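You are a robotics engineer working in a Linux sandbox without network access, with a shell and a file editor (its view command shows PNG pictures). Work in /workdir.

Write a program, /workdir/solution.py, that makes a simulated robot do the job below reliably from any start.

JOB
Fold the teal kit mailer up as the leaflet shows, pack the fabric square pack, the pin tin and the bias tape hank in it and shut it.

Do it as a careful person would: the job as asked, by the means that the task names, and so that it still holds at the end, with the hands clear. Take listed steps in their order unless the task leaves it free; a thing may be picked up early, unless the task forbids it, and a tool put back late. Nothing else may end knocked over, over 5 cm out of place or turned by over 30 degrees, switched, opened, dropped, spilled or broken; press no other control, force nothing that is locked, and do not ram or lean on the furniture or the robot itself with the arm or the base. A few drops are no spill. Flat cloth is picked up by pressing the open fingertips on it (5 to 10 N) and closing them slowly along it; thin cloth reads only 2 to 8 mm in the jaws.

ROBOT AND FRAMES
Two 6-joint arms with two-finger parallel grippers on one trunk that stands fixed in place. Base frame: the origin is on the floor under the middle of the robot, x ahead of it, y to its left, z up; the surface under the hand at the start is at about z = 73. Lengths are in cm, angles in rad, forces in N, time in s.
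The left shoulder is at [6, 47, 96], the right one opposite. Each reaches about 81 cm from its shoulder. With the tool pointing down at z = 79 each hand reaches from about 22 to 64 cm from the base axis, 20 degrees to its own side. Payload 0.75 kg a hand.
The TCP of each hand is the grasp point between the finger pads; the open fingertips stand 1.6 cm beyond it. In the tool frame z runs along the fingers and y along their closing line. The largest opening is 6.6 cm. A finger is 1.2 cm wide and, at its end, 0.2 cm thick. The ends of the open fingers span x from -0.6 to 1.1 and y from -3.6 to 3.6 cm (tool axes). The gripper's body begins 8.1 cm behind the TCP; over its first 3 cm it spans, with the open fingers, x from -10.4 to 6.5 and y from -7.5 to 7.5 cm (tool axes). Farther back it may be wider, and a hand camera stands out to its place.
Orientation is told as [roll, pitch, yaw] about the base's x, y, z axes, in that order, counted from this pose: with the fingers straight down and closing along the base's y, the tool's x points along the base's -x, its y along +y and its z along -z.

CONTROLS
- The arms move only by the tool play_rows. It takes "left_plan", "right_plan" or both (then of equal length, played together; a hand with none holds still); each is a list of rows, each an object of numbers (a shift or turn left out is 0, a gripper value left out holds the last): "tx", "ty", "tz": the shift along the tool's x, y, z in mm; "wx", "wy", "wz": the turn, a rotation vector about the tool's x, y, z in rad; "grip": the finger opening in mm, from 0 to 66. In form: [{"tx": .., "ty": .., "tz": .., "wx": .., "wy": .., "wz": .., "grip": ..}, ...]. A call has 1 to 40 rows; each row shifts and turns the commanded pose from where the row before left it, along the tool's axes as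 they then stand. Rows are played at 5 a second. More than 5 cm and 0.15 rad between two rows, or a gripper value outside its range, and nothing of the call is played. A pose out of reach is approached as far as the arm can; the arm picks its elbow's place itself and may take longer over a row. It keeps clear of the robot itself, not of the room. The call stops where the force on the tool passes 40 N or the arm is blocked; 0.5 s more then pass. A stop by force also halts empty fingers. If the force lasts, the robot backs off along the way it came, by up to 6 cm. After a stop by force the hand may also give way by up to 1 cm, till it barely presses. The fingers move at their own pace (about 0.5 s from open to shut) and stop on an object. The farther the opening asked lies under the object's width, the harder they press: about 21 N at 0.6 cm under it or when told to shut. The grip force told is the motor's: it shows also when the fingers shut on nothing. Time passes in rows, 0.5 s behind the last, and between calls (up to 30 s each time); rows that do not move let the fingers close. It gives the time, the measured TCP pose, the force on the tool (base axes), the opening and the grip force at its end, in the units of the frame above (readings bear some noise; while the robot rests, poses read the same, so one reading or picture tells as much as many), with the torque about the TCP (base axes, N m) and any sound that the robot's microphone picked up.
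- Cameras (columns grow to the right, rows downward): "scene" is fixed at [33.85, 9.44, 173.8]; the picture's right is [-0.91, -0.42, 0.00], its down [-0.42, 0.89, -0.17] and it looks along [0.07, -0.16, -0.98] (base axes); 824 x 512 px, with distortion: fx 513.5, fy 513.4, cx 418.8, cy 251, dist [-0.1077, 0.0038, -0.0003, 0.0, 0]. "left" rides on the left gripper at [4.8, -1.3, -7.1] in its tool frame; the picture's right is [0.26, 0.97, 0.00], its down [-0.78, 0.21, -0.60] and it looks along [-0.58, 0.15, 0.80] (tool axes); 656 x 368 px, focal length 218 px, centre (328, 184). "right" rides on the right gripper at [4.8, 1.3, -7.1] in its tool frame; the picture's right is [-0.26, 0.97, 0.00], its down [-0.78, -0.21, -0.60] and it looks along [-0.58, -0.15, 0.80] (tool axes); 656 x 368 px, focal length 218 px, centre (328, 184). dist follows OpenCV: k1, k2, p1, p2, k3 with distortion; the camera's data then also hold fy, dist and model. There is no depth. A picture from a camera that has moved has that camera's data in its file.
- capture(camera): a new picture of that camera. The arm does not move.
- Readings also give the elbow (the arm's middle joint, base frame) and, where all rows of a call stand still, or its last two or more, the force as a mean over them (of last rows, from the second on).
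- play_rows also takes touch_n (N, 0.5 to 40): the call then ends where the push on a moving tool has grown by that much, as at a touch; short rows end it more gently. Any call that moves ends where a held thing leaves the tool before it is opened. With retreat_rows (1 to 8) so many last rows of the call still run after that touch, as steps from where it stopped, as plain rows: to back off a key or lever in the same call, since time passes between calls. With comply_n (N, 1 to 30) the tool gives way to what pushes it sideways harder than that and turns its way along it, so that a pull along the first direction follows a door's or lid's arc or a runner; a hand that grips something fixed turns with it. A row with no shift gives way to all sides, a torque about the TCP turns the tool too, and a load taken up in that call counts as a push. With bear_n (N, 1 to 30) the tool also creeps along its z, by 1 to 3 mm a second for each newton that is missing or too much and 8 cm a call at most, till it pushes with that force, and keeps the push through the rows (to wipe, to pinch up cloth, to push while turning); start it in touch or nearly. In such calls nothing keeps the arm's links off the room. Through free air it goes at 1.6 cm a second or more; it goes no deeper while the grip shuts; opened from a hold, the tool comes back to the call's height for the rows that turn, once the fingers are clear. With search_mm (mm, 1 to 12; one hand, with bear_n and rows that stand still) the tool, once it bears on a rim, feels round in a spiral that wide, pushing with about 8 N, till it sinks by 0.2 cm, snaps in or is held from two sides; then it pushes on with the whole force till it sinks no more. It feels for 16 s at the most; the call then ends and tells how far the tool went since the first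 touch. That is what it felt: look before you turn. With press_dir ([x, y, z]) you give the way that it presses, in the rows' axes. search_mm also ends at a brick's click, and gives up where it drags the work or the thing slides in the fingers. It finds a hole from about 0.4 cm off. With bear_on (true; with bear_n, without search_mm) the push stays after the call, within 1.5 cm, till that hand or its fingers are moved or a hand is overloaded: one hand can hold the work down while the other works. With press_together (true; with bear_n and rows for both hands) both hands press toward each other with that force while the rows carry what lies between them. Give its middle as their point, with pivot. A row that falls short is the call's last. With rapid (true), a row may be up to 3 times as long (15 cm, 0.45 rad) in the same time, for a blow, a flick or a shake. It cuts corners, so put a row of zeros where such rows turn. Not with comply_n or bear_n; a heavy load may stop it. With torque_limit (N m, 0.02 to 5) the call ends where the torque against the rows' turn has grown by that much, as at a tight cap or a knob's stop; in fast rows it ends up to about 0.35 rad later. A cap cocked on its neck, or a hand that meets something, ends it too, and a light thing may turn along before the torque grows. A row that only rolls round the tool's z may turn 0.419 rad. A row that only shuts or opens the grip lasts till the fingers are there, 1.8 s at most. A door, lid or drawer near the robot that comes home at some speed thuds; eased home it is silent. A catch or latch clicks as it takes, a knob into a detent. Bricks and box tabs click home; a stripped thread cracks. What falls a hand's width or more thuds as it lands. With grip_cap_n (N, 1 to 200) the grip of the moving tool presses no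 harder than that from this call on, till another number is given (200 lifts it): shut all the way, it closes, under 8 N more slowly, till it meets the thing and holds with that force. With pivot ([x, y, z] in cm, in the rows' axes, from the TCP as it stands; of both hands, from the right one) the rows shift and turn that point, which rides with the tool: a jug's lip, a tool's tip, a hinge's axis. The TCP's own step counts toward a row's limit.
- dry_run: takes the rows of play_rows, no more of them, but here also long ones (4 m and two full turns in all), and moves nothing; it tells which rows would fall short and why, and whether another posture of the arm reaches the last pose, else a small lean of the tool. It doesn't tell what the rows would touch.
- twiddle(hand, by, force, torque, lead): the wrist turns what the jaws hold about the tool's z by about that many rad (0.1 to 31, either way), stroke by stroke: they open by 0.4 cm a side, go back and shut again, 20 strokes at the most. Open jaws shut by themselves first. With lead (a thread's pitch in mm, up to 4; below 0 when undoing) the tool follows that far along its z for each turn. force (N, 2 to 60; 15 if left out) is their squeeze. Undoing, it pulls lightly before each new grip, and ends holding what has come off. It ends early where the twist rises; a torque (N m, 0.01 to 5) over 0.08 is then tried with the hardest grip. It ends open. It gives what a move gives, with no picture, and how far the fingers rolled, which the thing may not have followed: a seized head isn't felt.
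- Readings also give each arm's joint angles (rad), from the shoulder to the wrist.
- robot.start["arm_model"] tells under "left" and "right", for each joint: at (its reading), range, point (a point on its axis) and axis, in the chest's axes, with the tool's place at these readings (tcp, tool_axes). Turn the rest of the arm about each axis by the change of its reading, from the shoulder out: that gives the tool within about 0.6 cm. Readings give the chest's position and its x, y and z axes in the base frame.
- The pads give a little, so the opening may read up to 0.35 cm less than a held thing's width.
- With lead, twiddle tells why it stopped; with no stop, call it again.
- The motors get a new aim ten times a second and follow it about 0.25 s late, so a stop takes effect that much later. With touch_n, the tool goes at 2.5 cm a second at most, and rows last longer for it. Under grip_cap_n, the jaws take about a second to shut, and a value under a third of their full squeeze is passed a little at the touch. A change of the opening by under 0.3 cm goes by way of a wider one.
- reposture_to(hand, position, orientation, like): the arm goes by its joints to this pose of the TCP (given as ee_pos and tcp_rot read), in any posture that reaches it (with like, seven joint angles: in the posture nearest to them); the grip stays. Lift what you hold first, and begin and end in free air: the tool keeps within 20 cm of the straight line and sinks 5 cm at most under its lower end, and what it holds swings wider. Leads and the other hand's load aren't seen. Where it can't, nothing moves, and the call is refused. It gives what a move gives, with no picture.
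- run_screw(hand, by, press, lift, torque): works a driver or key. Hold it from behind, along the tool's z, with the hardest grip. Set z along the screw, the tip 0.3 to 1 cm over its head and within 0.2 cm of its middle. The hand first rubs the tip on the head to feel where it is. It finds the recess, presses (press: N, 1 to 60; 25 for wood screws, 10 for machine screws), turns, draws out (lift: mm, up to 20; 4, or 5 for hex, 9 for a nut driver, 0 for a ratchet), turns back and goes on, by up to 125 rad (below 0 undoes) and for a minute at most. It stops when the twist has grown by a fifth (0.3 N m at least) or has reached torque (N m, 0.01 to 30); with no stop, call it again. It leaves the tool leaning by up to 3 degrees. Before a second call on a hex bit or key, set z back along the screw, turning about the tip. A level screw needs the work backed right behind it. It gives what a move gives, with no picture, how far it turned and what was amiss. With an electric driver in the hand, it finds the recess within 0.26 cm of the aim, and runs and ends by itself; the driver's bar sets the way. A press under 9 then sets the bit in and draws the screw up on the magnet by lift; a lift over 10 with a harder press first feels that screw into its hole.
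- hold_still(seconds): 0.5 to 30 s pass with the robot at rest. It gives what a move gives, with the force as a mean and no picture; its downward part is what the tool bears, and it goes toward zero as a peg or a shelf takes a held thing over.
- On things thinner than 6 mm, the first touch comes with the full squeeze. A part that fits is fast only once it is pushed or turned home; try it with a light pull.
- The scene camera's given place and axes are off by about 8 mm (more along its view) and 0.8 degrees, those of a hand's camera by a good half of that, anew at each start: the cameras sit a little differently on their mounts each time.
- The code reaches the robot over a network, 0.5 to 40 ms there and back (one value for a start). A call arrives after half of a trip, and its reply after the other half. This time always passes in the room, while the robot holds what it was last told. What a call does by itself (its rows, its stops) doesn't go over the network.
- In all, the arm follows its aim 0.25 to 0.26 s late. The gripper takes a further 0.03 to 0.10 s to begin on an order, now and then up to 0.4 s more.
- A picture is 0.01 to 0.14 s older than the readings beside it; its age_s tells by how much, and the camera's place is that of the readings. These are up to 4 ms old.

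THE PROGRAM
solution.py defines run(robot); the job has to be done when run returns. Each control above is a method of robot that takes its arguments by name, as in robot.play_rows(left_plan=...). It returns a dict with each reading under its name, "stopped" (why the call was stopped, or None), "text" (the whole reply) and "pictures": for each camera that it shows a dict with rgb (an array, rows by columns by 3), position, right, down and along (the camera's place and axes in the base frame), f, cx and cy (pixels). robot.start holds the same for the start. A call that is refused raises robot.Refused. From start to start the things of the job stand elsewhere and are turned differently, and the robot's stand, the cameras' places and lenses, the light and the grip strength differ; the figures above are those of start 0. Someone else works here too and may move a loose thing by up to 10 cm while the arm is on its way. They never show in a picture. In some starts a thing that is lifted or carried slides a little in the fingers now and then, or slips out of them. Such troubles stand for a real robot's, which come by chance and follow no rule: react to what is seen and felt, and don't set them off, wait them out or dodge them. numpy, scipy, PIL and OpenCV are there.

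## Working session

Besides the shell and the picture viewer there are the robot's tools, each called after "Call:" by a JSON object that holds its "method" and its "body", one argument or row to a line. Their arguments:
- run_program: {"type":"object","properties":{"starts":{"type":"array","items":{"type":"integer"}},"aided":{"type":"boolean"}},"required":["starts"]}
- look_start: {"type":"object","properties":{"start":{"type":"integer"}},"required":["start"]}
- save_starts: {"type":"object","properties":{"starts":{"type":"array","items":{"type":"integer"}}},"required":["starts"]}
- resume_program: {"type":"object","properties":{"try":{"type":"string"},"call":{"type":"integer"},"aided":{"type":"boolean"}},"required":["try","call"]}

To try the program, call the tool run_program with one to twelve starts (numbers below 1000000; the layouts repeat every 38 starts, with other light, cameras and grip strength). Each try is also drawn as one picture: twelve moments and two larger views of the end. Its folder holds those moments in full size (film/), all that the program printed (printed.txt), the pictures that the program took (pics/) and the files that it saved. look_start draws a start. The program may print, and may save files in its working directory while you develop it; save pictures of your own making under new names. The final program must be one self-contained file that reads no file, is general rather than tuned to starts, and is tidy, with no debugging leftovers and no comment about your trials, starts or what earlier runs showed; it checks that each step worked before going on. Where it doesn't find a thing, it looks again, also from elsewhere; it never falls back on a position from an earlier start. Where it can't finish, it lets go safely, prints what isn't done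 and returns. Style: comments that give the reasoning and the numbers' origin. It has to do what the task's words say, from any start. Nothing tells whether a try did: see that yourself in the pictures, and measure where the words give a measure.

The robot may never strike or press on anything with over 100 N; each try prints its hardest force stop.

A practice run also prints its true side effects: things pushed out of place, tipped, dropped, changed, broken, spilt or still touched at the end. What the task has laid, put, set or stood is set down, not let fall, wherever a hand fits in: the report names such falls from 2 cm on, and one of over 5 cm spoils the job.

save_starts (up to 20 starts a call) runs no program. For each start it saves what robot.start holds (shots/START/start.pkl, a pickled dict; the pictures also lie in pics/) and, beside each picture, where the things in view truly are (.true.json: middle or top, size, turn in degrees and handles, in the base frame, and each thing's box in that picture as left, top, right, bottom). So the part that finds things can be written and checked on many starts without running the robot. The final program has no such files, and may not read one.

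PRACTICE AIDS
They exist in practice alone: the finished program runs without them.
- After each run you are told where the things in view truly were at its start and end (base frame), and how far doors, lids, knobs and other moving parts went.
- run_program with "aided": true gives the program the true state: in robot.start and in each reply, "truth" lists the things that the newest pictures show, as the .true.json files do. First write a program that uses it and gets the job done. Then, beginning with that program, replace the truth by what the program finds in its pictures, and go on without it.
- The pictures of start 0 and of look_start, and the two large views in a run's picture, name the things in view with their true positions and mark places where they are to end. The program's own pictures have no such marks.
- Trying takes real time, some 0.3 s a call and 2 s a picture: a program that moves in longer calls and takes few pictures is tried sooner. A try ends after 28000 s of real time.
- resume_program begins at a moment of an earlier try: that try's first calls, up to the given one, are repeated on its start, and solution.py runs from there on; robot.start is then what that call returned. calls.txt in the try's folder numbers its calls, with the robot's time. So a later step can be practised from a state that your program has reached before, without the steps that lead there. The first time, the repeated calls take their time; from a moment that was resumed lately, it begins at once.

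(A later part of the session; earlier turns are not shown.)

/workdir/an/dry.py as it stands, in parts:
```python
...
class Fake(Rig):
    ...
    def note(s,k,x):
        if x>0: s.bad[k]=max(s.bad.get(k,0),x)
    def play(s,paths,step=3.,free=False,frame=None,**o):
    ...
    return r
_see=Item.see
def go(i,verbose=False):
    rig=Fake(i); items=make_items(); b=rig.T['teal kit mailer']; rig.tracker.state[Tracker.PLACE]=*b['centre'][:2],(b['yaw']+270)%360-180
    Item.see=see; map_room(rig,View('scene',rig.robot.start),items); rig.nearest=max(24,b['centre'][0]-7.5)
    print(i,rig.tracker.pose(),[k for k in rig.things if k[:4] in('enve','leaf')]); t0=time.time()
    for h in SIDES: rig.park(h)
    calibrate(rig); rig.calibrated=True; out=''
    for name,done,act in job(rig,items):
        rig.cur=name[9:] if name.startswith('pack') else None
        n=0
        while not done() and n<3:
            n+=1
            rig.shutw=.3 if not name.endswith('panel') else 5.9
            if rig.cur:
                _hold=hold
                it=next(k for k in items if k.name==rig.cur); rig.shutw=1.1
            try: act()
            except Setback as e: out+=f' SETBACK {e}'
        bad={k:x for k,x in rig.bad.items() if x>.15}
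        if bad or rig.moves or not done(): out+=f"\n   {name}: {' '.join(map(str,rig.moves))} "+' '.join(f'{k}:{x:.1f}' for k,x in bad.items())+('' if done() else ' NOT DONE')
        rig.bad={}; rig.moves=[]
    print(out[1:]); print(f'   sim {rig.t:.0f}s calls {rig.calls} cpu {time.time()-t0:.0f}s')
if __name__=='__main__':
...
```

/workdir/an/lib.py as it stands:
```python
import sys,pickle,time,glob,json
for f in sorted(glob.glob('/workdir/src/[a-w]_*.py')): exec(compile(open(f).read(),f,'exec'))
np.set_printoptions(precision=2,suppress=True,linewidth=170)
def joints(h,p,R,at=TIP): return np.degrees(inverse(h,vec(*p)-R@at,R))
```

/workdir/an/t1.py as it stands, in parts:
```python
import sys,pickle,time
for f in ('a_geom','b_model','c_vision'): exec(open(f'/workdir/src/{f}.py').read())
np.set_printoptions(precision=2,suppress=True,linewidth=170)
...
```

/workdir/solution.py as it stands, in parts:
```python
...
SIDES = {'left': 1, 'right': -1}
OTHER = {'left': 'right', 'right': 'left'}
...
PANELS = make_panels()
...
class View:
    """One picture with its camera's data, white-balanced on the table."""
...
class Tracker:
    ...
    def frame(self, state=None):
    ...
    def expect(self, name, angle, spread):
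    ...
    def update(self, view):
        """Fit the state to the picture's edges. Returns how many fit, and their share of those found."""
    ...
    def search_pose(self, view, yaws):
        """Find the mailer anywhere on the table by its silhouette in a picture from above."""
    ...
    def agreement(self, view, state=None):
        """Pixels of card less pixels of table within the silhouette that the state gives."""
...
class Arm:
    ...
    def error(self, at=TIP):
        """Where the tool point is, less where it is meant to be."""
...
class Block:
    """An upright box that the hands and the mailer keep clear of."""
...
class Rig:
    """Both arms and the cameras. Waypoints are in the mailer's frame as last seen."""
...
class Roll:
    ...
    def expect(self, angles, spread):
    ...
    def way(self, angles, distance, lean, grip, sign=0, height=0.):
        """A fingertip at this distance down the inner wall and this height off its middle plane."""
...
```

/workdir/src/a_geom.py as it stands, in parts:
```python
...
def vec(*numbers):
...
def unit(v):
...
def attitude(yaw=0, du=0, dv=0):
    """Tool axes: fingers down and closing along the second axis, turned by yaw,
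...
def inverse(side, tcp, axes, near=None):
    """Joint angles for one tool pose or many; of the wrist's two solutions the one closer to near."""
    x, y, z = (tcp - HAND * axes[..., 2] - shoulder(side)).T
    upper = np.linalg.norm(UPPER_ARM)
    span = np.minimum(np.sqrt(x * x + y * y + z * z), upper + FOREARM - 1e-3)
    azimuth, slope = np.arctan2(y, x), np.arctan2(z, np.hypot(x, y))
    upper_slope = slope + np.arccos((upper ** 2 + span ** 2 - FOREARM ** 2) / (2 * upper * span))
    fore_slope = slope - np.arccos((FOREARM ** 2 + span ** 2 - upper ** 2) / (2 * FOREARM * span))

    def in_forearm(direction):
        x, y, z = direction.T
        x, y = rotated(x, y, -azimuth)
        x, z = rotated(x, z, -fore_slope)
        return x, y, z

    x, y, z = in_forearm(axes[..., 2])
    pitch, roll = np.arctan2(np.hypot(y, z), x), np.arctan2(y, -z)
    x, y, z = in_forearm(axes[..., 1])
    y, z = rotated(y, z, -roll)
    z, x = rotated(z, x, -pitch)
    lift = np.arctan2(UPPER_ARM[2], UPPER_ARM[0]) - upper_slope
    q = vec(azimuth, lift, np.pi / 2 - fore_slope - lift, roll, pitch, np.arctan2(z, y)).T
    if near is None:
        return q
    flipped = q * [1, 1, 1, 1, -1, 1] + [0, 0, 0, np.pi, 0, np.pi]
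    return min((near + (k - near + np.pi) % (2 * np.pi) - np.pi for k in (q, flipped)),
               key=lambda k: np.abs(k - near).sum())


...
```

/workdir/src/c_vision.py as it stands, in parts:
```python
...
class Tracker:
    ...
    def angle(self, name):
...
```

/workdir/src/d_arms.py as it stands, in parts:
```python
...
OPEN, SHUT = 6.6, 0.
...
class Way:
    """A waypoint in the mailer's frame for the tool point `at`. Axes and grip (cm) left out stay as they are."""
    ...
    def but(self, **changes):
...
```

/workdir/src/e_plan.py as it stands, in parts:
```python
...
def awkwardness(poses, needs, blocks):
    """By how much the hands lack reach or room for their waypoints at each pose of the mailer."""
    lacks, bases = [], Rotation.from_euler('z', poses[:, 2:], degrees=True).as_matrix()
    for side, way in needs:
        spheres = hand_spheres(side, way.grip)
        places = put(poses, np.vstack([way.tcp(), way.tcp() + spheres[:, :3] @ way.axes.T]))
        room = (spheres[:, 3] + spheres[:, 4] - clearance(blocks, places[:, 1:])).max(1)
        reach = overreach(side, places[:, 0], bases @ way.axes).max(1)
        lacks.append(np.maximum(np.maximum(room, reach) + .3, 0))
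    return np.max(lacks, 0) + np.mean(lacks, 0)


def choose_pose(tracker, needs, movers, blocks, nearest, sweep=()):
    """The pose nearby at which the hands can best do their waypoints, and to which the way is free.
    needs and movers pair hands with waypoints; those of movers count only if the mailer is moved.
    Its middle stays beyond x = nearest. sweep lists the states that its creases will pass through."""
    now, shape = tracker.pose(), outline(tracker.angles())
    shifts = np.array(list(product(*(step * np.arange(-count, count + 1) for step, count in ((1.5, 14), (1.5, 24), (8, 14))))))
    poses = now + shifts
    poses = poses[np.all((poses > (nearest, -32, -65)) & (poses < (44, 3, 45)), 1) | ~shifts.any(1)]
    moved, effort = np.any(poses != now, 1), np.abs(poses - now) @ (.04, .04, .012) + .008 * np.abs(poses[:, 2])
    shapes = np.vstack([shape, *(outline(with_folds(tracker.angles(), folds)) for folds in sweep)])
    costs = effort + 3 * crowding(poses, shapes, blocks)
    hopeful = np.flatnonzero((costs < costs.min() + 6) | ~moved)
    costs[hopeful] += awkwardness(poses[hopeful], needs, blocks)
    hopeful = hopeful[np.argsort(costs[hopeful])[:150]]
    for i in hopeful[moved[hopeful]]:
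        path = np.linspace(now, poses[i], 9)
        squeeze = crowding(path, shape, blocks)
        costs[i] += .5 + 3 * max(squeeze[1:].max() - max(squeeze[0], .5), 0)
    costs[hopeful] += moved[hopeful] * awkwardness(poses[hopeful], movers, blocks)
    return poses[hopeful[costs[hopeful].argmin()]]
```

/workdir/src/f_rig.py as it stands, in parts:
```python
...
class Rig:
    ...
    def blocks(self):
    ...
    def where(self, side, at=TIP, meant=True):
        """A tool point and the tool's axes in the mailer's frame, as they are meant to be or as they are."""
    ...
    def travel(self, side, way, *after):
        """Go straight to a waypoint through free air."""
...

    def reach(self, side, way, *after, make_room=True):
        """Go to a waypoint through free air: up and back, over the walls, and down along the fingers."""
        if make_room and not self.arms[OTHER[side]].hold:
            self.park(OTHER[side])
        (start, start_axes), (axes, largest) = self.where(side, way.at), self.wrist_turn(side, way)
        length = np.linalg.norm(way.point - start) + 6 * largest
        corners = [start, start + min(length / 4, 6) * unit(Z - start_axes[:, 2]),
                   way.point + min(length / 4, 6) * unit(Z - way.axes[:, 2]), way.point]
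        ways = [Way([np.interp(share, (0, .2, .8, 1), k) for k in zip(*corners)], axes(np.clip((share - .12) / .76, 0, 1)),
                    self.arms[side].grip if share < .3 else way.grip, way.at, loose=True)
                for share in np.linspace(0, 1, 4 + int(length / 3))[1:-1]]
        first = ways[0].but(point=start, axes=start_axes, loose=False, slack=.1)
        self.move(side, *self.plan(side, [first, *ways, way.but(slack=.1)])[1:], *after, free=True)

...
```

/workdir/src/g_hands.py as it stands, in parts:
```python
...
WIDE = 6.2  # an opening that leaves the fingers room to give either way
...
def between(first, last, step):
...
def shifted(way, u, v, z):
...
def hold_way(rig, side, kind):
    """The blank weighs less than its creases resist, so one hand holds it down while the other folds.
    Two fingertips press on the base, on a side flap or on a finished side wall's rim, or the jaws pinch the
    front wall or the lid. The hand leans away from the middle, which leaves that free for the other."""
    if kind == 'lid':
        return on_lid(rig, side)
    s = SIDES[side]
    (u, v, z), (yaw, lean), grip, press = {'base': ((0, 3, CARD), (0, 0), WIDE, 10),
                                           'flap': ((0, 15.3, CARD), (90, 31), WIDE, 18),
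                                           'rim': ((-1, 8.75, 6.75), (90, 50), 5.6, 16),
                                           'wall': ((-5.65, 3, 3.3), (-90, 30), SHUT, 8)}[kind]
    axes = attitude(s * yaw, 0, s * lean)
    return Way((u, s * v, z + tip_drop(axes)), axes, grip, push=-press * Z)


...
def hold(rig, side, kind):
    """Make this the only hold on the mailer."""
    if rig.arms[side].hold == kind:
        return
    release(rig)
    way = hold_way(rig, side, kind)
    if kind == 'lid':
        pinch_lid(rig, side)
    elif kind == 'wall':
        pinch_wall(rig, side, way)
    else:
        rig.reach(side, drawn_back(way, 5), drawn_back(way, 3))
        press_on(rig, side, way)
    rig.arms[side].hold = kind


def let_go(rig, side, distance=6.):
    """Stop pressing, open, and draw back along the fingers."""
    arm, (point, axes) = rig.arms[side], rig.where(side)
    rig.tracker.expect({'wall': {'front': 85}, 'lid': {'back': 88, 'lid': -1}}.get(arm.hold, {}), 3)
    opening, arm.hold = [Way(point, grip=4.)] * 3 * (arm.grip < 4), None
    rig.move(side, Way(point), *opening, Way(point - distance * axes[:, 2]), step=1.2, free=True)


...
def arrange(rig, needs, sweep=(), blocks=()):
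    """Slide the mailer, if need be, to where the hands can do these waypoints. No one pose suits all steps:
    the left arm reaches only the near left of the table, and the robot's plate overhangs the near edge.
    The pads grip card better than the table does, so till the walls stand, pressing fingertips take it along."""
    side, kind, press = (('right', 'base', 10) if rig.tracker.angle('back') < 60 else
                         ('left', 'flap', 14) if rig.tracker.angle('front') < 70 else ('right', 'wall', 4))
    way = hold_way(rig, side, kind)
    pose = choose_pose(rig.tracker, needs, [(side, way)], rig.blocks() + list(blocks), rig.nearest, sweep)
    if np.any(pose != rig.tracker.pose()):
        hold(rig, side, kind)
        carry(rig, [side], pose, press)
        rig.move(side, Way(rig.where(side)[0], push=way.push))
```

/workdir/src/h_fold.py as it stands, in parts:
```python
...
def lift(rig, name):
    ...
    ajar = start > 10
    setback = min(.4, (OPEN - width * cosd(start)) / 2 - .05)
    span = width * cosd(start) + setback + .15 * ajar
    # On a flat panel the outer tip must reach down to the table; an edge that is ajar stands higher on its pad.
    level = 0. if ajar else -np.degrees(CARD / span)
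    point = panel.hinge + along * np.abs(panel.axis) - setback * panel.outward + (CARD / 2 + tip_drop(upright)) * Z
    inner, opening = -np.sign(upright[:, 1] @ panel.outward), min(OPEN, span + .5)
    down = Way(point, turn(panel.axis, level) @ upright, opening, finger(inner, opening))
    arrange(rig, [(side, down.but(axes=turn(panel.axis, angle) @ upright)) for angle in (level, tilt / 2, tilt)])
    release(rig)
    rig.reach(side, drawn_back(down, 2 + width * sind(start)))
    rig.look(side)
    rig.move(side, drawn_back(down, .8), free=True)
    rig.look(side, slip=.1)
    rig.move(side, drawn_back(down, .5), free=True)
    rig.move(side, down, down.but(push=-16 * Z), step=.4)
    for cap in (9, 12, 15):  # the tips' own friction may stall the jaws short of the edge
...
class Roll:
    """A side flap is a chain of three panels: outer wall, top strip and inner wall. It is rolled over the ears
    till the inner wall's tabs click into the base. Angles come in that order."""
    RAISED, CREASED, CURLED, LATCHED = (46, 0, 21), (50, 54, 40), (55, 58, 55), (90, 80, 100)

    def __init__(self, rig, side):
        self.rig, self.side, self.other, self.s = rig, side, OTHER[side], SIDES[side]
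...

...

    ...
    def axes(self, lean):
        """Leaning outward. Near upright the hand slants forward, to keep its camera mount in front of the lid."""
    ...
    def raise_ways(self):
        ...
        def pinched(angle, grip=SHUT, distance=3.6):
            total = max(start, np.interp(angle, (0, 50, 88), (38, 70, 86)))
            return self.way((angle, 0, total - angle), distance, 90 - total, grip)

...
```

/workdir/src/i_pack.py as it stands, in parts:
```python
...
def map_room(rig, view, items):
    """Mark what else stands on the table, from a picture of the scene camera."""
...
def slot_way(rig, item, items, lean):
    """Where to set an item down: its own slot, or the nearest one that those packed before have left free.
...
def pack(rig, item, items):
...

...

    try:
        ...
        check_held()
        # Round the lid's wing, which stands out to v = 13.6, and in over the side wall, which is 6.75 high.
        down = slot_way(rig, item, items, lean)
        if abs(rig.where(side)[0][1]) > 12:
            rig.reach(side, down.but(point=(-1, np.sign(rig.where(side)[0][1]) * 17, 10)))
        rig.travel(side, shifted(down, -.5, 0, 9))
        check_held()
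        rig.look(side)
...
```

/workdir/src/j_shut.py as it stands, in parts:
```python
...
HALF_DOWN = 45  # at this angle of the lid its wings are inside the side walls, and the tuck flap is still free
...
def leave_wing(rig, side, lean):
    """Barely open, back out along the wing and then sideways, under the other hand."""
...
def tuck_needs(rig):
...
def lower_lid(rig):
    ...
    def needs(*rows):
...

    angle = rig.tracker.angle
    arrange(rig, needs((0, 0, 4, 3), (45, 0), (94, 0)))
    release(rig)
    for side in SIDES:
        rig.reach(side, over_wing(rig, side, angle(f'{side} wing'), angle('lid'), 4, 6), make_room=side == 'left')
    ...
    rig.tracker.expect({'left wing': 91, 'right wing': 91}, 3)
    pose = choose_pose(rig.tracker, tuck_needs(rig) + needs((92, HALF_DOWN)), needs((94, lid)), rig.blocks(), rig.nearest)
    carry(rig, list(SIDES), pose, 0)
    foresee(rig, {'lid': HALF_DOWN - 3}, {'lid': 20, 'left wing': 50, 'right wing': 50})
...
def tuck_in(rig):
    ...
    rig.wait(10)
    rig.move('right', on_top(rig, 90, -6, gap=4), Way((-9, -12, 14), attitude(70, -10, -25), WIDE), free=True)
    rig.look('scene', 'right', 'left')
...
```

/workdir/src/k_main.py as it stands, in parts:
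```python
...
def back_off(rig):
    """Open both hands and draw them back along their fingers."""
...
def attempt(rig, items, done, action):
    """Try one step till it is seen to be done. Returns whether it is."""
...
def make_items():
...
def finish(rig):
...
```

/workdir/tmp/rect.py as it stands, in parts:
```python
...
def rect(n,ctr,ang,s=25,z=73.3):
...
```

```bash
cd /workdir; sed -i 's/span = np.minimum(np.sqrt(x \* x + y \* y + z \* z), upper + FOREARM - 1e-3)/span = np.minimum(np.sqrt(x * x + y * y + z * z + 1e-9), upper + FOREARM - 1e-3) + 0/' src/a_geom.py; sed -i 's/span = np.minimum(np.sqrt(x \* x + y \* y + z \* z + 1e-9), upper + FOREARM - 1e-3) + 0/span = np.clip(np.sqrt(x * x + y * y + z * z), 1, upper + FOREARM - 1e-3)/' src/a_geom.py
cd an; sed -i 's/^_see=Item.see/import lib; lib.slid=slid; lib.carry=carry; lib.choose_grasp=choose_grasp/' dry.py; OMP_NUM_THREADS=1 python dry.py 12 0
```

```text
12 [ 38.2 -12.3 -12. ] ['envelope 0', 'leaflet', 'leaflet top']
   lift the left inner panel: [38, -20, -4] 
   lift the right wing panel: [35, -21, -4] 
   lift the front panel: [38, -21, -4] 
   stand the front wall up: [40, -17, -4] 
   fold the left back ear in: [40, -17, 20] 
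   fold the left front ear in: [40, -15, -4] 
   raise the left flap: [38, -15, 4] 
   crease the left flap: [38, -11, 4] 
   lock the left wall:  ljump:0.2
   pack the fabric square pack: L16 [37, -3, 4] 
   pack the pin tin: L16 
   pack the bias tape hank: L16 
   sim 899s calls 292 cpu 33s
0 [ 37. -14. -15.] ['envelope 0', 'leaflet', 'leaflet top']
   lift the left inner panel: [37, -18, 1] 
   lift the right wing panel: [32, -18, 1] 
   lift the back wall: [32, -16, 1] 
   lift the front panel: [37, -16, 1] 
   fold the left back ear in: [37, -16, 17] ljump:0.5
   fold the left front ear in: [37, -16, -7] 
   fold the right front ear in: [38, -16, 1] 
   raise the left flap: [36, -16, 1] 
   crease the left flap: [36, -11, 1] 
   lock the left wall:  ljump:0.2
   pack the fabric square pack: L16 [34, -4, 17] 
   pack the pin tin: L16 [34, -2, 33] lmount-tuck:2.9 lstalk-tuck:1.4 lwrist-tuck:2.0 lcam-tuck:1.6
   pack the bias tape hank: L16 lrail-tuck:1.9 lwrist-tuck:3.5 lcam-tuck:2.1
   shut the lid: [34, -2, 1] lcam-plat:0.3
   sim 943s calls 311 cpu 34s
```

```bash
cd /workdir; python - <<'E'
def edit(p,*pairs):
    p='/workdir/src/'+p; s=open(p).read()
    for a,b in pairs:
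        assert s.count(a)==1,a
        s=s.replace(a,b)
    open(p,'w').write(s)
edit('e_plan.py',('''        lacks.append(np.maximum(np.maximum(room, reach) + .3, 0))
''','''        # The planner turns the hand for a fingertip that merely touches a panel, which wins about 2 cm.
        lacks.append(np.maximum(np.maximum(room, reach) + (-2 if way.touching else .2), 0))
'''),("costs[i] += .5 + 3 *","costs[i] += .8 + 3 *"))
edit('f_rig.py',("def reach(self, side, way, *after, make_room=True):","def reach(self, side, way, *after, via=(), make_room=True):"),
('''        length = np.linalg.norm(way.point - start) + 6 * largest
        corners = [start, start + min(length / 4, 6) * unit(Z - start_axes[:, 2]),
                   way.point + min(length / 4, 6) * unit(Z - way.axes[:, 2]), way.point]
        ways = [Way([np.interp(share, (0, .2, .8, 1), k) for k in zip(*corners)], axes(np.clip((share - .12) / .76, 0, 1)),
''','''        legs = np.r_[0, np.linalg.norm(np.diff([start, *via, way.point], axis=0), axis=1).cumsum() + .01]
        length = legs[-1] + 6 * largest
        rise = min(length / 4, 2 if self.arms[side].load else 6)  # what may slip out is kept low
        corners = [start, start + rise * unit(Z - start_axes[:, 2]), *via, way.point + rise * unit(Z - way.axes[:, 2]), way.point]
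        marks = np.r_[0, .2 + .6 * legs / legs[-1], 1]
        ways = [Way([np.interp(share, marks, k) for k in zip(*corners)], axes(np.clip((share - .12) / .76, 0, 1)),
'''))
edit('i_pack.py',('''        # Round the lid's wing, which stands out to v = 13.6, and in over the side wall, which is 6.75 high.
        down = slot_way(rig, item, items, lean)
        if abs(rig.where(side)[0][1]) > 12:
            rig.reach(side, down.but(point=(-1, np.sign(rig.where(side)[0][1]) * 17, 10)))
        rig.travel(side, shifted(down, -.5, 0, 9))
''','''        # Round the lid, whose wings stand out to v = 13.6, and in over the walls, which are 6.75 high.
        down, (u, v, _) = slot_way(rig, item, items, lean), rig.where(side)[0]
        via = [vec(along, np.sign(v) * out, 10) for along, out in ((14, 22), (4, 23), (-2, 17)) if along < u]
        rig.reach(side, shifted(down, -.5, 0, 9), via=via)
'''))
E
cat > an/edit.py <<'E'
def edit(p,*pairs):
    p='/workdir/src/'+p; s=open(p).read()
    for a,b in pairs:
        assert s.count(a)==1,(s.count(a),a)
        s=s.replace(a,b)
    open(p,'w').write(s)
E
cd an; export OMP_NUM_THREADS=1; python dry.py 0 1 30 2 > ../tmp/d1.txt 2>&1 & python dry.py 37 31 26 9 > ../tmp/d2.txt 2>&1; wait; cat ../tmp/d1.txt ../tmp/d2.txt
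```

```text
0 [ 37. -14. -15.] ['envelope 0', 'leaflet', 'leaflet top']
   lift the left inner panel: [37, -18, 1] 
   lift the right wing panel: [32, -18, 1] 
   lift the back wall:  rf+-enve:0.2
   lift the front panel: [37, -18, 1] 
   fold the left back ear in: [37, -18, 9] ljump:0.2
   raise the left flap: [37, -16, 9] 
   crease the left flap: [37, -11, 1] 
   pack the fabric square pack: L16 [34, -5, 1] 
   pack the pin tin: L16 [34, -6, 1] lj2:0.4
   pack the bias tape hank: L16 [36, -4, 1] 
   sim 919s calls 295 cpu 35s
1 [ 29.2 -19.2  -5. ] ['envelope 0', 'leaflet', 'leaflet top']
   lift the left inner panel: [28, -19, -5] rjump:0.7
   lift the front panel: [35, -22, 19] 
   fold the left back ear in:  ljump:0.6
   fold the right back ear in: [35, -16, 27] 
   crease the right flap:  lj4:0.7
   raise the left flap: [32, -16, 11] ljump:1.0
   crease the left flap: [31, -10, 11] 
   lock the left wall:  lj5:0.4
   pack the fabric square pack: R16 [35, -30, -5] 
   pack the pin tin: L16 [31, -7, 19] lmount-plat:1.9 lj2:0.8 lspan:0.8 lj3:2.2
   pack the bias tape hank: L16 [29, -4, 27] lmount-plat:1.1
   shut the lid: [34, -13, 27] rj6:0.7 lj2:2.6 lspan:4.0 lcam-plat:1.0 rj4:1.1 lj3:2.2 lrail-plat:2.6 lmount-plat:2.2
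   sim 917s calls 293 cpu 40s
30 [ 32.  -27.4 -22. ] ['envelope 0', 'leaflet', 'leaflet top']
   lift the left inner panel:  rjump:1.0
   lift the right inner panel: [32, -27, -6] 
   lift the front panel: [38, -27, -6] 
   stand the back wall up: [38, -26, 2] 
   fold the left back ear in: [30, -26, 10] 
   fold the left front ear in: [32, -26, 10] 
   fold the right back ear in: [30, -21, 18] lf--plat:0.2
   lock the right wall:  rjump:0.3
   raise the left flap: [29, -18, 18] lj4:1.3 lrail-plat:3.4 lcam-plat:2.7 ljump:0.3
   crease the left flap: [34, -15, -6] 
   pack the fabric square pack: R16 [35, -21, -6] 
   pack the pin tin: R21 [36, -26, -22] rmount-left wing:0.6
   pack the bias tape hank: R26 rmount-left wing:0.9
   shut the lid: [34, -15, -6] rj6:1.4 rcam-plat:0.8
   sim 943s calls 302 cpu 40s
2 [ 31.8 -23.8 -16. ] ['envelope 0', 'leaflet', 'leaflet top']
   lift the left inner panel:  rjump:0.8
   lift the right inner panel: [32, -24, -8] 
   lift the front panel: [38, -24, -8] 
   fold the left back ear in: [36, -24, 16] ljump:0.2
   fold the left front ear in: [36, -24, 8] 
   fold the right back ear in: [35, -18, 24] 
   raise the left flap: [30, -18, 8] ljump:0.7
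   crease the left flap: [33, -13, 0] 
   lock the left wall:  ljump:0.2
   pack the fabric square pack: R31 [36, -19, 0] rj2:0.4
   pack the pin tin: L16 [35, -12, -56] rj5:0.3 rjump:0.6 lj2:0.6
   pack the bias tape hank: L16 lj2:0.5
   shut the lid: [35, -12, -8] rj5:0.7 rjump:0.9 rcam-plat:0.5
   sim 927s calls 297 cpu 43s
37 [ 27.7 -20.2  13. ] ['envelope 0', 'leaflet', 'leaflet top']
   lift the left inner panel: [29, -23, 5] rjump:0.2
   lift the front panel: [37, -23, 5] 
   fold the left back ear in: [35, -23, 13] 
   fold the right back ear in: [35, -19, 5] 
   raise the left flap: [34, -19, 5] 
   crease the left flap: [34, -13, 5] 
   lock the left wall:  ljump:0.4
   pack the fabric square pack: R16 [37, -16, 5] 
   pack the pin tin: L16 [35, -11, -59] rj5:0.5 rjump:0.3 lj2:0.3
   pack the bias tape hank: L16 [43, -4, -59] lj6:0.4
   shut the lid: [43, -8, -3] 
   sim 941s calls 301 cpu 39s
31 [ 38.9 -23.2   1. ] ['envelope 0', 'leaflet', 'leaflet top']
   lift the left inner panel: [39, -25, 1] 
   lift the right wing panel: [37, -25, 1] 
   fold the left back ear in: [37, -25, 17] 
   fold the left front ear in: [37, -23, 9] 
   fold the right back ear in: [36, -19, 1] 
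   raise the left flap: [33, -19, 1] 
   crease the left flap: [33, -13, 1] 
   lock the left wall:  ljump:0.3
   pack the fabric square pack: L16 [34, -11, -55] rj5:0.6 rjump:0.9
   pack the pin tin: R21 [36, -19, -15] rj5:0.3 rjump:0.5 rj4:0.9 rj6:1.0
   pack the bias tape hank: R16 
   shut the lid: [34, -16, 1] [36, -13, -15] rcam-plat:0.5
   sim 928s calls 295 cpu 31s
26 [ 29.1 -23.5 -23. ] ['envelope 0', 'leaflet', 'leaflet top']
   lift the left inner panel: [32, -22, -23] rj5:0.5 rjump:1.0
   lift the right inner panel: [32, -22, -7] 
   lift the front panel: [37, -22, 1] 
   fold the left back ear in: [34, -22, 9] ljump:0.2
   fold the right back ear in: [34, -19, 9] 
   raise the left flap: [32, -19, 9] ljump:0.5
   crease the left flap: [32, -13, 1] 
   lock the left wall:  ljump:0.3
   pack the fabric square pack: L16 [35, -10, -55] rj5:0.7 rjump:0.8
   pack the pin tin: R16 [35, -18, -7] rj5:0.5 rj4:0.9 rj6:1.0 rjump:0.7
   pack the bias tape hank: R16 [35, -19, -7] 
   shut the lid: [35, -14, -7] [35, -10, -7] rcam-plat:0.4
   sim 945s calls 304 cpu 40s
9 [ 26.6 -24.   17. ] ['envelope 0', 'leaflet', 'leaflet top']
   lift the left inner panel: [28, -18, -15] rj5:0.5 rjump:0.9
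   lift the right inner panel: [28, -21, 1] 
   lift the front panel: [37, -21, 1] 
   fold the left back ear in: [36, -21, 9] ljump:0.2
   fold the left front ear in: [36, -21, 1] 
   fold the right back ear in: [36, -18, 1] 
   crease the left flap: [36, -12, 1] 
   pack the fabric square pack: R36 [36, -16, 1] rj2:0.2
   pack the pin tin: R26 [36, -21, -15] 
   pack the bias tape hank: R21 [36, -24, -15] rcam-tuck:0.2
   shut the lid: [36, -15, 1] [36, -10, -7] 
   sim 915s calls 304 cpu 42s
```

```bash
cd /workdir/an; python - <<'E'
from edit import edit
edit('g_hands.py',("""'wall': ((-5.65, 3, 3.3), (-90, 30), SHUT, 8)}[kind]""","""'wall': ((-5.65, 3, 3.3), (-90, 30), SHUT, 8),
                                           'handle': ((-5.65, 3, 3.5), (-90, 8), SHUT, 4)}[kind]"""),
("    elif kind == 'wall':","    elif kind in ('wall', 'handle'):"),
("""{'wall': {'front': 85}, 'lid'""","""{'wall': {'front': 85}, 'handle': {'front': 85}, 'lid'"""),
("""    side, kind, press = (('right', 'base', 10) if rig.tracker.angle('back') < 60 else
                         ('left', 'flap', 14) if rig.tracker.angle('front') < 70 else ('right', 'wall', 4))
""","""    angle = rig.tracker.angle
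    side, kind, press = (('right', 'base', 10) if angle('back') < 60 else ('left', 'flap', 14) if angle('front') < 70 else
                         ('right', 'wall' if angle('left inner') < 90 else 'handle', 4))
"""))
edit('h_fold.py',("for angle in (level, tilt / 2, tilt)])","for angle in between(level, tilt, 9)])"))
edit('j_shut.py',("Way((-9, -12, 14), attitude(70, -10, -25), WIDE)","Way((-7, -12, 16), attitude(70, 0, -25), WIDE)"))
s=open('dry.py').read()
s=s.replace("        if x>0: s.bad[k]=","""        if x>0:
            f=sys._getframe(2); n=[]
            while f.f_code.co_name in('move','creep','play','reach','travel','both'): n.append(f.f_code.co_name); f=f.f_back
            k=f"{k}@{f.f_code.co_name}:{f.f_lineno}{'r' if 'reach' in n else 't' if 'travel' in n else ''}"
            s.bad[k]=""")
s=s.replace("if x>.15}","if x>.25}").replace("if bad or rig.moves or not done(): out+=f\"\\n   {name}: {' '.join(map(str,rig.moves))} \"","moves+=[(name.split()[0][:2]+''.join(w[0] for w in name.split()[2:])+':' if rig.moves else '')+' '.join(str(m).replace(' ','') for m in rig.moves)]\n        if bad or not done(): out+=f\"\\n   {name}: \"").replace("out=''","out=''; moves=[]").replace("print(out[1:]); print(f'   sim","print('  ',*filter(None,moves),out); print(f'   sim")
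open('dry.py','w').write(s)
E
export OMP_NUM_THREADS=1; python dry.py 1 30 2 > ../tmp/d1.txt 2>&1 & python dry.py 37 31 26  > ../tmp/d2.txt 2>&1; wait; cat ../tmp/d1.txt ../tmp/d2.txt
```

```text
1 [ 29.2 -19.2  -5. ] ['envelope 0', 'leaflet', 'leaflet top']
   lilip:[29,-21,3] lifp:[35,-22,19] forbei:[35,-16,27] ralf:[32,-16,11] crlf:[31,-10,11] pafsp:R16 [35,-30,-5] papt:L16 [29,-12,-37] pabth:L16 shl:[29,-15,-13] [35,-15,-13] 
   fold the left back ear in: ljump@bend:31:0.6 ljump@bend:33:0.3
   crease the right flap: lj4@crease:249:0.7
   raise the left flap: ljump@bend:31:1.0
   lock the left wall: lj5@close:268:0.4
   pack the pin tin: rf+-plat@let_go:120:0.5
   pack the bias tape hank: lmount-plat@pack:171:2.1 lmount-plat@pack:181:2.0
   shut the lid: rf+-plat@pinch_wall:81:0.3 rcam-plat@lower_lid:77:0.5 rj6@lower_lid:77:0.3
   sim 926s calls 294 cpu 41s
30 [ 32.  -27.4 -22. ] ['envelope 0', 'leaflet', 'leaflet top']
   lilip:[32,-27,2] lifp:[36,-27,2] folbei:[30,-26,10] folfei:[32,-26,10] forbei:[30,-21,18] ralf:[29,-18,18] crlf:[34,-15,-6] pafsp:R16 [35,-21,-6] papt:R21 [35,-24,-30] pabth:R26 shl:[32,-17,-6] 
   lock the right wall: rjump@close:270:0.3
   raise the left flap: lj4@bend:27r:1.3 lrail-plat@bend:27r:2.8 lrail-plat@bend:31:3.4 lcam-plat@bend:31:2.7 ljump@bend:31:0.3
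   pack the pin tin: rmount-left wing@pick:116r:0.6
   pack the bias tape hank: rmount-left wing@pick:116r:0.7
   shut the lid: rj6@lower_lid:76:1.1 rcam-plat@lower_lid:76:0.7 rj6@lower_lid:77:1.3 rcam-plat@lower_lid:77:1.4 lcam-plat@bend_tuck:97:0.8
   sim 924s calls 295 cpu 43s
2 [ 31.8 -23.8 -16. ] ['envelope 0', 'leaflet', 'leaflet top']
   lilip:[35,-24,8] lifp:[36,-24,8] folbei:[36,-24,16] folfei:[36,-24,8] forbei:[35,-18,24] ralf:[30,-18,8] crlf:[33,-13,0] pafsp:R31 [36,-19,0] papt:L16 [30,-10,-40] pabth:L16 shl:[30,-10,-24] [36,-12,-16] 
   raise the left flap: ljump@bend:31:0.7
   pack the fabric square pack: rj2@pick:124:0.4 rj2@pick:125:0.4
   shut the lid: rcam-plat@lower_lid:77:0.5
   sim 921s calls 297 cpu 44s
37 [ 27.7 -20.2  13. ] ['envelope 0', 'leaflet', 'leaflet top']
   lilip:[29,-23,5] lifp:[37,-23,5] folbei:[35,-23,13] forbei:[35,-19,5] ralf:[34,-19,5] crlf:[34,-13,5] pafsp:R16 [37,-16,5] papt:L16 [31,-11,-35] pabth:L16 [31,-13,-51] shl:[31,-13,-19] [37,-13,-19] 
   lock the left wall: ljump@close:268:0.4
   pack the bias tape hank: lj2@pack:171:0.3
   shut the lid: rcam-plat@lower_lid:77:0.5 rrail-right wing@bend_tuck:87t:0.5
   sim 936s calls 302 cpu 39s
31 [ 38.9 -23.2   1. ] ['envelope 0', 'leaflet', 'leaflet top']
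   lilip:[40,-23,1] lirwp:[36,-23,1] lifp:[37,-23,1] folbei:[37,-23,17] folfei:[37,-23,9] forbei:[36,-19,1] ralf:[33,-19,1] crlf:[33,-13,1] pafsp:L16 [33,-11,-55] papt:R26 [33,-17,-55] pabth:R16 [33,-19,-55] shl:[33,-16,-7] [36,-13,-15] 
   lock the left wall: ljump@close:268:0.3
   shut the lid: rcam-plat@lower_lid:77:0.5
   sim 935s calls 306 cpu 32s
26 [ 29.1 -23.5 -23. ] ['envelope 0', 'leaflet', 'leaflet top']
   lilip:[31,-24,9] lifp:[37,-24,9] folbei:[37,-24,17] folfei:[37,-24,9] forbei:[34,-19,9] ralf:[32,-19,9] crlf:[32,-13,1] pafsp:L16 [32,-10,-47] papt:R16 [32,-18,-39] pabth:R16 [34,-20,-39] shl:[34,-16,-7] [35,-10,-7] 
   raise the left flap: ljump@bend:31:0.5
   lock the left wall: ljump@close:268:0.3
   shut the lid: rcam-plat@lower_lid:77:0.4
   sim 935s calls 303 cpu 42s
```

```bash
cd /workdir/an; python - <<'E'
from edit import edit
edit('h_fold.py',("(38, 70, 86)","(38, 68, 78)"),("RAISED, CREASED, CURLED, LATCHED = (46, 0, 21)","RAISED, CREASED, CURLED, LATCHED = (46, 0, 18)"))
edit('j_shut.py',("""    pose = choose_pose(rig.tracker, tuck_needs(rig) + needs((92, HALF_DOWN)), needs((94, lid)), rig.blocks(), rig.nearest)
""","""    later = tuck_needs(rig) + needs((92, HALF_DOWN)) + [(side, leave_wing(rig, side, 5)[-1]) for side in SIDES]
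    pose = choose_pose(rig.tracker, later, needs((94, lid)), rig.blocks(), rig.nearest)
"""))
E
cd ..; cat > src/x_dev.py <<'E'


# ================= development only
import pickle, base64, zlib, sys, time, traceback
np.set_printoptions(precision=2, suppress=True, linewidth=200)
LOG = open('log.txt', 'w')
def log(*a): print(*a, file=LOG, flush=True)
def abbr(n): return ''.join(w[0] for w in n.split()).upper()
def short(n): return n.replace('teal kit mailer', '').strip().replace('lid wing', 'wing').replace('outer wall', 'outer').replace('inner wall', 'inner').replace('wall top', 'top').replace(' wall', '').replace('tuck flap', 'tuck')
def fm(v, n=1): return ','.join(f'{k:.{n}f}' for k in v)
def caller():
    f = sys._getframe(2)
    while f.f_code.co_name in ('move', 'creep', 'play', 'both', 'look', 'fit', 'view', '<listcomp>', 'travel', 'reach'): f = f.f_back
    return f'{f.f_code.co_name}:{f.f_lineno}'
class Counter:
    def __init__(s, robot): s.r = robot; s.n = 0; s.start = robot.start; s.Refused = robot.Refused
    def __getattr__(s, k):
        def f(**kw):
            r = getattr(s.r, k)(**kw); s.n += 1; return r
        return f
class Dev(Rig):
    def __init__(s, robot):
        super().__init__(Counter(robot)); s.last_tr = {}; s.fits = []; s.saved = {}; s.flags = []; s.seen = []
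    def save(s, number, items):
        d = (s.robot.n, number, s.tracker.state, s.tracker.cov.astype(np.float32), {h: {k: v for k, v in a.__dict__.items() if k != 'tracker'} for h, a in s.arms.items()},
             {k: b.__dict__ for k, b in s.things.items()}, {k: getattr(s, k) for k in ('nearest', 'outcomes', 'calibrated', 'wary', 'clicks')}, [(i.place, i.packed) for i in items])
        s.saved[s.robot.n] = (s.reply['t'], base64.b64encode(zlib.compress(pickle.dumps(d))).decode())
    def load(s, text, items):
        s.robot.n, number, s.tracker.state, cov, arms, things, extra, its = pickle.loads(zlib.decompress(base64.b64decode(text)))
        s.tracker.cov = cov.astype(float) + 1e-7 * np.eye(len(cov))
        for h in SIDES: s.arms[h].__dict__.update(arms[h])
        for k, d in things.items(): s.things[k] = Block((0, 0, 0), (0, 0, 0)); s.things[k].__dict__.update(d)
        s.__dict__.update(extra)
        for i, (p, k) in zip(items, its): i.place, i.packed = p, k
        return number
    def dump(s):
        pickle.dump(s.saved, open('marks.pkl', 'wb')); pickle.dump((s.fits, s.seen), open('fits.pkl', 'wb'))
    def truth(s, r):
        o = {}
        for t in r.get('truth') or []:
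            n = short(t['name'])
            if 'now' in t: o[n] = t['now']
            elif n == '': o['box'] = vec(*t['centre'][:2], (t['yaw'] + 270) % 360 - 180, t['centre'][2] - 73.1, t['tilt'])
            elif n in ('pin tin', 'bias tape hank', 'fabric square pack'): o[n] = vec(*t['centre'], t['yaw'], t['tilt'])
        return o
    def tr(s, r):
        o = ''
        for n, x in s.truth(r).items():
            d = np.abs(x - s.last_tr.get(n, 0))
            if n == 'box':
                if (d * [1, 1, .15, 1, .15]).max() > .16: o += f'|{fm(x)}| '; s.last_tr[n] = x
            elif np.ndim(x):
                if (d * [1, 1, 1, .1, .1]).max() > .3: o += f'{abbr(n)}<{fm(x)}> '; s.last_tr[n] = x
            elif d > 1.5: o += f'{abbr(n)}={x:.0f} '; s.last_tr[n] = x
        return o
    def take(s, r):
        super().take(r)
        s.notes = [l[:140] for l in r['text'].split('\n') if not any(k in l for k in ('ee_pos', 'tcp_rot', 'ft_force', 'moment', 'grip_w', 'finger_f', 'joint angles', 'joints allow', 'elbow:', 'chest', 'mean force', 'stops so far')) and not l.startswith('t: ')]
        s.pending = getattr(s, 'pending', []) + s.notes
        return r
    def play(s, paths, *a, **kw):
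        try: super().play(paths, *a, **kw)
        finally:
            r = s.reply; B = s.tracker.frame()[1]; notes, s.pending = getattr(s, 'pending', []), []
            for h, w in paths.items():
                log(s.robot.n, caller(), h[0], fm(s.where(h, w[-1].at, False)[0]), 'e', fm(B.T @ s.arms[h].error()), 'F', fm(B.T @ vec(*r[h + '_ft_force']), 0), f"g{r[h + '_grip_width']:.2f}", *(['H', fm(B.T @ vec(*r[OTHER[h] + '_ft_force']), 0)] if s.arms[OTHER[h]].push.any() else []), *notes, s.tr(r))
                if any('reach' in n for n in notes): s.flags.append(f'{s.robot.n}reach')
                notes = []
    def view(s, cam):
        r = s.robot.capture(camera=cam); v = View(cam, {**s.reply, **r}, cam in SIDES and s.arms[cam].push.any())
        v.n, v.truth = s.robot.n, s.truth(r); v.rec = (v.n, cam, {k: x for k, x in v.data.items() if k != 'rgb'}, v.joints, v.loaded, v.truth)
        s.seen.append((v.rec, s.tracker.state.copy(), caller())); return v
    def fit(s, views, slip):
        T = s.tracker; outcomes = s.outcomes; s.fits.append(([v.rec for v in views], T.state.copy(), T.cov.astype(np.float32), outcomes, slip, caller()))
        ok = super().fit(views, slip); tr = {}
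        for v in views: tr.update(v.truth)
        off = {p.name: T.angle(p.name) - tr[p.name] for p in PANELS[1:] if p.name in tr and abs(T.angle(p.name) - tr[p.name]) > 3}
        e = T.pose() - tr['box'][:3] if 'box' in tr else np.zeros(3)
        log(s.robot.n, caller(), 'LOOK', *[v.name[0] + '(%.2f,%.2f)' % T.agreement(v) for v in views], 'ok' if ok else 'MISPLACED', fm(T.pose()), 'err', fm(e), *[f'{abbr(n)}:{T.angle(n):.0f}/{tr[n]:.0f}' for n in off], *[f'[{abbr(n)}={T.angle(n):.0f}]' for n in (outcomes or [{}])[0]], s.tr({'truth': None}))
        if CHEAT and ok:
            for n, d in off.items():
                if abs(d) > CHEAT: T.expect({n: tr[n]}, 2); s.flags.append(f'{s.robot.n}{abbr(n)}{d:+.0f}')
        if ok and np.abs(e[:2]).max() > 1.3: s.flags.append(f'{s.robot.n}pose{fm(e)}')
        return ok
_attempt = attempt
def run(robot):
    rig, items = Dev(robot), make_items(); first = 0
    for t, text in CHECKPOINTS:
        if abs(t - robot.start['t']) < .3 and t > 0: first = rig.load(text, items)
    steps = job(rig, items); line = ''
    try:
        for number, (name, done, action) in list(enumerate(steps))[first:LAST]:
            rig.save(number, items); log('==', name, 'call', rig.robot.n, 't', rig.reply['t']); count = [0]
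            def counted(): count[0] += 1; log('-- try', count[0], 'call', rig.robot.n); rig.save(number, items); action()
            ok = attempt(rig, items, done, counted)
            line += f" {number}{'x%d' % count[0] if count[0] != 1 else ''}{'(' + ' '.join(rig.flags[:4]) + ')' if rig.flags else ''}"; rig.flags = []
            if not ok: back_off(rig); line += ' NOT DONE ' + name; break
        else: rig.save(number + 1, items); line += ' DONE'
        finish(rig)
    except Exception: line += traceback.format_exc()[-600:]
    finally: rig.dump(); print(line)
E
cat > build.py <<'E'
"""build.py [cheat=N] [last=N] [RUN/CALL ...] | final"""
import sys,glob,pickle
src=''.join(open(f).read() for f in sorted(glob.glob('/workdir/src/[a-w]_*.py')))
if 'final' not in sys.argv:
    o=dict(a.split('=') for a in sys.argv[1:] if '=' in a); cps=[]
    for a in sys.argv[1:]:
        if '/' in a:
            r,c=a.split('/'); cps.append(pickle.load(open(glob.glob(f'/workdir/runs/{r}*')[0]+'/marks.pkl','rb'))[int(c)])
    src+=f"CHEAT, LAST = {o.get('cheat',0)}, {o.get('last',99)}\nCHECKPOINTS = {cps!r}\n"+open('/workdir/src/x_dev.py').read()
compile(src,'s','exec'); open('/workdir/solution.py','w').write(src)
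E
python build.py cheat=9; python -m pyflakes solution.py 2>&1 | head; cd an; python - <<'E'
from lib import *
from dry import truth
# scene survey on the start pictures: mailer, items, blocks
ims=[]; from top import rect
for i in range(38):
    st=pickle.load(open(f'../shots/{i}/start.pkl','rb')); r=type('R',(),{'start':st})(); rig=Rig(r); T=truth(i); t0=time.time()
    v=View('scene',st)
    for _ in range(2): rig.tracker.search_pose(v,np.arange(-80,61,4))
    ok=rig.fit([v],0); t1=time.time(); items=make_items(); map_room(rig,v,items); b=T['teal kit mailer']
    o=f"{i} {ok} {np.round(rig.tracker.agreement(v),2)} {(rig.tracker.pose()-(*b['centre'][:2],(b['yaw']+270)%360-180)).round(1)}"
    for it in items:
        t=T[it.name]; o+=' -' if it.place is None else f" {(it.place[:2]-t['centre'][:2]).round(1)}{((it.place[2]-t['yaw']+45)%90-45):.0f}"
    print(o,[k[:1]+k[-1] for k in rig.things if k[:2] in('en','le')],f'{t1-t0:.1f} {time.time()-t1:.1f}')
    im=rect(v,rig.tracker)
    for k,B in rig.things.items():
        c=B.middle+(B.half*[(1,1,0),(1,-1,0),(-1,-1,0),(-1,1,0)])@B.axes.T
        cv2.polylines(im,[np.int32(np.c_[(42-c[:,1])*3.6,(90-c[:,0])*3.6])],True,(255,0,255),1)
    ims.append(cv2.resize(im,None,fx=.7,fy=.7,interpolation=cv2.INTER_AREA))
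cv2.imwrite('../tmp/a.png',np.vstack([np.hstack(ims[k:k+6]) for k in range(0,36,6)]))
E
```

```text
python3.13: No module named pyflakes
0 True [0.78 0.01] [ 2.   0.6 -0.7] [2.2 0.7]-0 - [2.2 0.5]-1 ['e0', 'lt', 'lp'] 0.2 0.1
1 True [0.78 0.01] [ 0.4 -0.9  1.2] [ 0.1 -0.7]2 [-0.  -0.7]4 - ['e0', 'lt', 'lp'] 0.2 0.1
2 True [0.81 0.01] [1.2 0.3 0.5] - [1.  0.3]0 [1.  0.4]1 ['e0', 'lt', 'lp'] 0.2 0.1
3 True [0.85 0.01] [0.7 0.6 0.5] [0.1 1. ]-0 [0.3 1. ]1 [0.1 0.7]1 ['e0', 'lt', 'lp'] 0.2 0.1
4 True [0.8  0.08] [ 1.2 -2.  -0.4] [ 1.2 -2. ]0 [ 1.2 -2. ]0 - ['e0', 'lt', 'lp'] 0.2 0.1
5 True [0.84 0.01] [1.3 0.1 0.1] [1.5 0. ]6 [1.3 0.3]0 [1.  0.3]0 ['e0', 'lt', 'lp'] 0.2 0.1
6 True [0.82 0.01] [1.4 0.3 0.7] [0.6 0.7]-0 [0.9 0.8]1 [0.9 0.7]2 ['e0', 'lt', 'lp'] 0.2 0.1
7 True [0.82 0.01] [0.6 1.8 0.7] [0.5 1.9]1 [0.6 2. ]-0 [0.5 1.8]-0 ['e0', 'lt', 'lp'] 0.2 0.1
8 True [0.82 0.01] [ 0.5  1.3 -0.8] [0.7 1.4]-0 [0.9 1.4]-1 [0.6 1.2]-0 ['e0', 'lt', 'lp'] 0.2 0.1
9 True [0.82 0.01] [-0.7  1.  -0.2] [-0.5  1.1]0 [-0.3  1. ]-0 - ['e0', 'lt', 'lp'] 0.2 0.1
10 True [0.8  0.01] [ 0.7  0.8 -0.4] [0.6 0.9]0 [0.9 0.7]0 [0.7 0.8]1 ['e0', 'lt', 'lp'] 0.2 0.1
11 True [0.78 0.01] [ 0.8 -0.2 -0.2] [ 1.  -0.4]-2 - [ 1.  -0.5]-2 ['e0', 'lt', 'lp'] 0.2 0.1
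12 True [0.82 0.01] [ 0.1  0.6 -0.8] [0.5 0.6]-0 - - ['e0', 'lt', 'lp'] 0.2 0.1
13 True [0.83 0.01] [-0.2  0.3  0.2] - - - ['e0', 'lt', 'lp'] 0.2 0.1
14 True [0.81 0.01] [ 0.7 -0.1 -0.4] [ 0.8 -0.2]1 - [ 0.7 -0.1]-0 ['e0', 'lt', 'lp'] 0.2 0.1
15 True [0.79 0.01] [-0.3  0.2 -0.8] - - [-0.3  0.1]-0 ['e0', 'lt', 'lp'] 0.2 0.1
16 True [0.81 0.01] [ 1.6 -0.5  0.3] [ 1.5 -0.4]1 [ 1.7 -0.4]-1 [ 1.4 -0.6]0 ['e0', 'lt', 'lp'] 0.2 0.1
17 True [0.79 0.13] [ 0.5  0.5 -0.9] [0.7 0.3]-0 [0.8 0.5]0 - ['e0', 'lt', 'lp'] 0.2 0.1
18 True [0.84 0.01] [-0.3 -0.  -0.6] - [ 0.3 -0.1]-2 [ 0.  -0.4]-1 ['e0', 'lt', 'lp'] 0.2 0.1
19 True [0.86 0.01] [1.5 0.1 0.6] - - [1.  0.5]1 ['e0', 'lt', 'lp'] 0.2 0.1
20 True [0.79 0.01] [0.8 0.4 0.5] [0.3 0.5]-0 [0.5 0.5]5 - ['e0', 'lt', 'lp'] 0.2 0.1
21 True [0.8  0.03] [-0.8  0.5 -0.3] [-0.8  0.7]-0 [-0.8  0.9]2 [-1.   0.7]0 ['e0', 'lt', 'lp'] 0.2 0.1
22 True [0.8  0.01] [ 1.   0.8 -0.8] [1.3 0.6]-0 [1.5 0.6]-1 - ['e0', 'lt', 'lp'] 0.2 0.1
23 True [0.77 0.01] [-1.3  0.8 -0.8] [-1.3  1. ]-0 [-0.6  1. ]1 [-0.7  1.2]-1 ['e0', 'lt', 'lp'] 0.2 0.1
24 True [0.84 0.01] [-0.2  0.2  0.4] [-0.4  0.5]1 [-0.1  0.4]-1 [-0.3  0.4]0 ['e0', 'lt', 'lp'] 0.2 0.1
25 True [0.84 0.01] [ 0.1  1.1 -0.6] [0.2 0.8]-0 [0.3 0.9]-1 [0.2 0.9]-0 ['e0', 'lt', 'lp'] 0.2 0.1
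26 True [0.87 0.01] [1.  0.7 0. ] - [1.  0.7]-1 [0.7 0.4]1 ['e0', 'lt', 'lp'] 0.2 0.1
27 True [0.81 0.01] [-0.3  0.7  0.8] - [-0.6  0.9]0 [-0.7  0.7]-1 ['e0', 'lt', 'lp'] 0.2 0.1
28 True [0.8  0.01] [ 0.   0.6 -0.5] - [1. 1.]2 - ['e0', 'lt', 'lp'] 0.2 0.1
29 True [0.84 0.01] [ 0.1 -0.4 -0.9] [ 0.4 -0.6]0 [ 0.7 -0.5]-1 [ 0.3 -0.7]1 ['e0', 'lt', 'lp'] 0.2 0.1
30 True [0.82 0.01] [0.5 0.6 0.5] [0.1 0.7]1 [0.1 0.4]-1 [-0.1  0.8]2 ['e0', 'lt', 'lp'] 0.2 0.1
31 True [0.77 0.01] [ 0.5 -0.6 -0. ] [ 0.4 -0.6]2 [ 0.6 -0.8]1 [ 0.5 -0.7]0 ['e0', 'lt', 'lp'] 0.2 0.1
32 True [0.85 0.01] [ 0.3  1.2 -0.4] - [0.3 1.3]0 [0.2 1.2]0 ['e0', 'lt', 'lp'] 0.2 0.1
33 True [0.87 0.01] [ 1.4 -1.   0.3] [ 1.2 -1. ]-1 [ 1.2 -0.9]3 [ 1.2 -1.1]4 ['e0', 'lt', 'lp'] 0.2 0.1
34 True [0.8  0.01] [-0.3  0.5 -0.9] - - [0.1 0.6]0 ['e0', 'lt', 'lp'] 0.2 0.1
35 True [0.84 0.01] [1.3 1.  0.1] [1.2 1.1]0 [1.4 1.1]2 [1.2 1.1]-1 ['e0', 'lt', 'lp'] 0.2 0.1
36 True [0.85 0.01] [ 0.7 -1.  -0.1] [ 0.7 -0.9]-0 [ 0.8 -0.9]-0 [ 0.7 -1.1]-0 ['e0', 'lt', 'lp'] 0.2 0.1
37 True [0.87 0.01] [-0.1  1.4  0.5] [-0.3  1.3]0 [-0.1  1.5]0 [-0.4  1.5]0 ['e0', 'lt', 'lp'] 0.2 0.1
```

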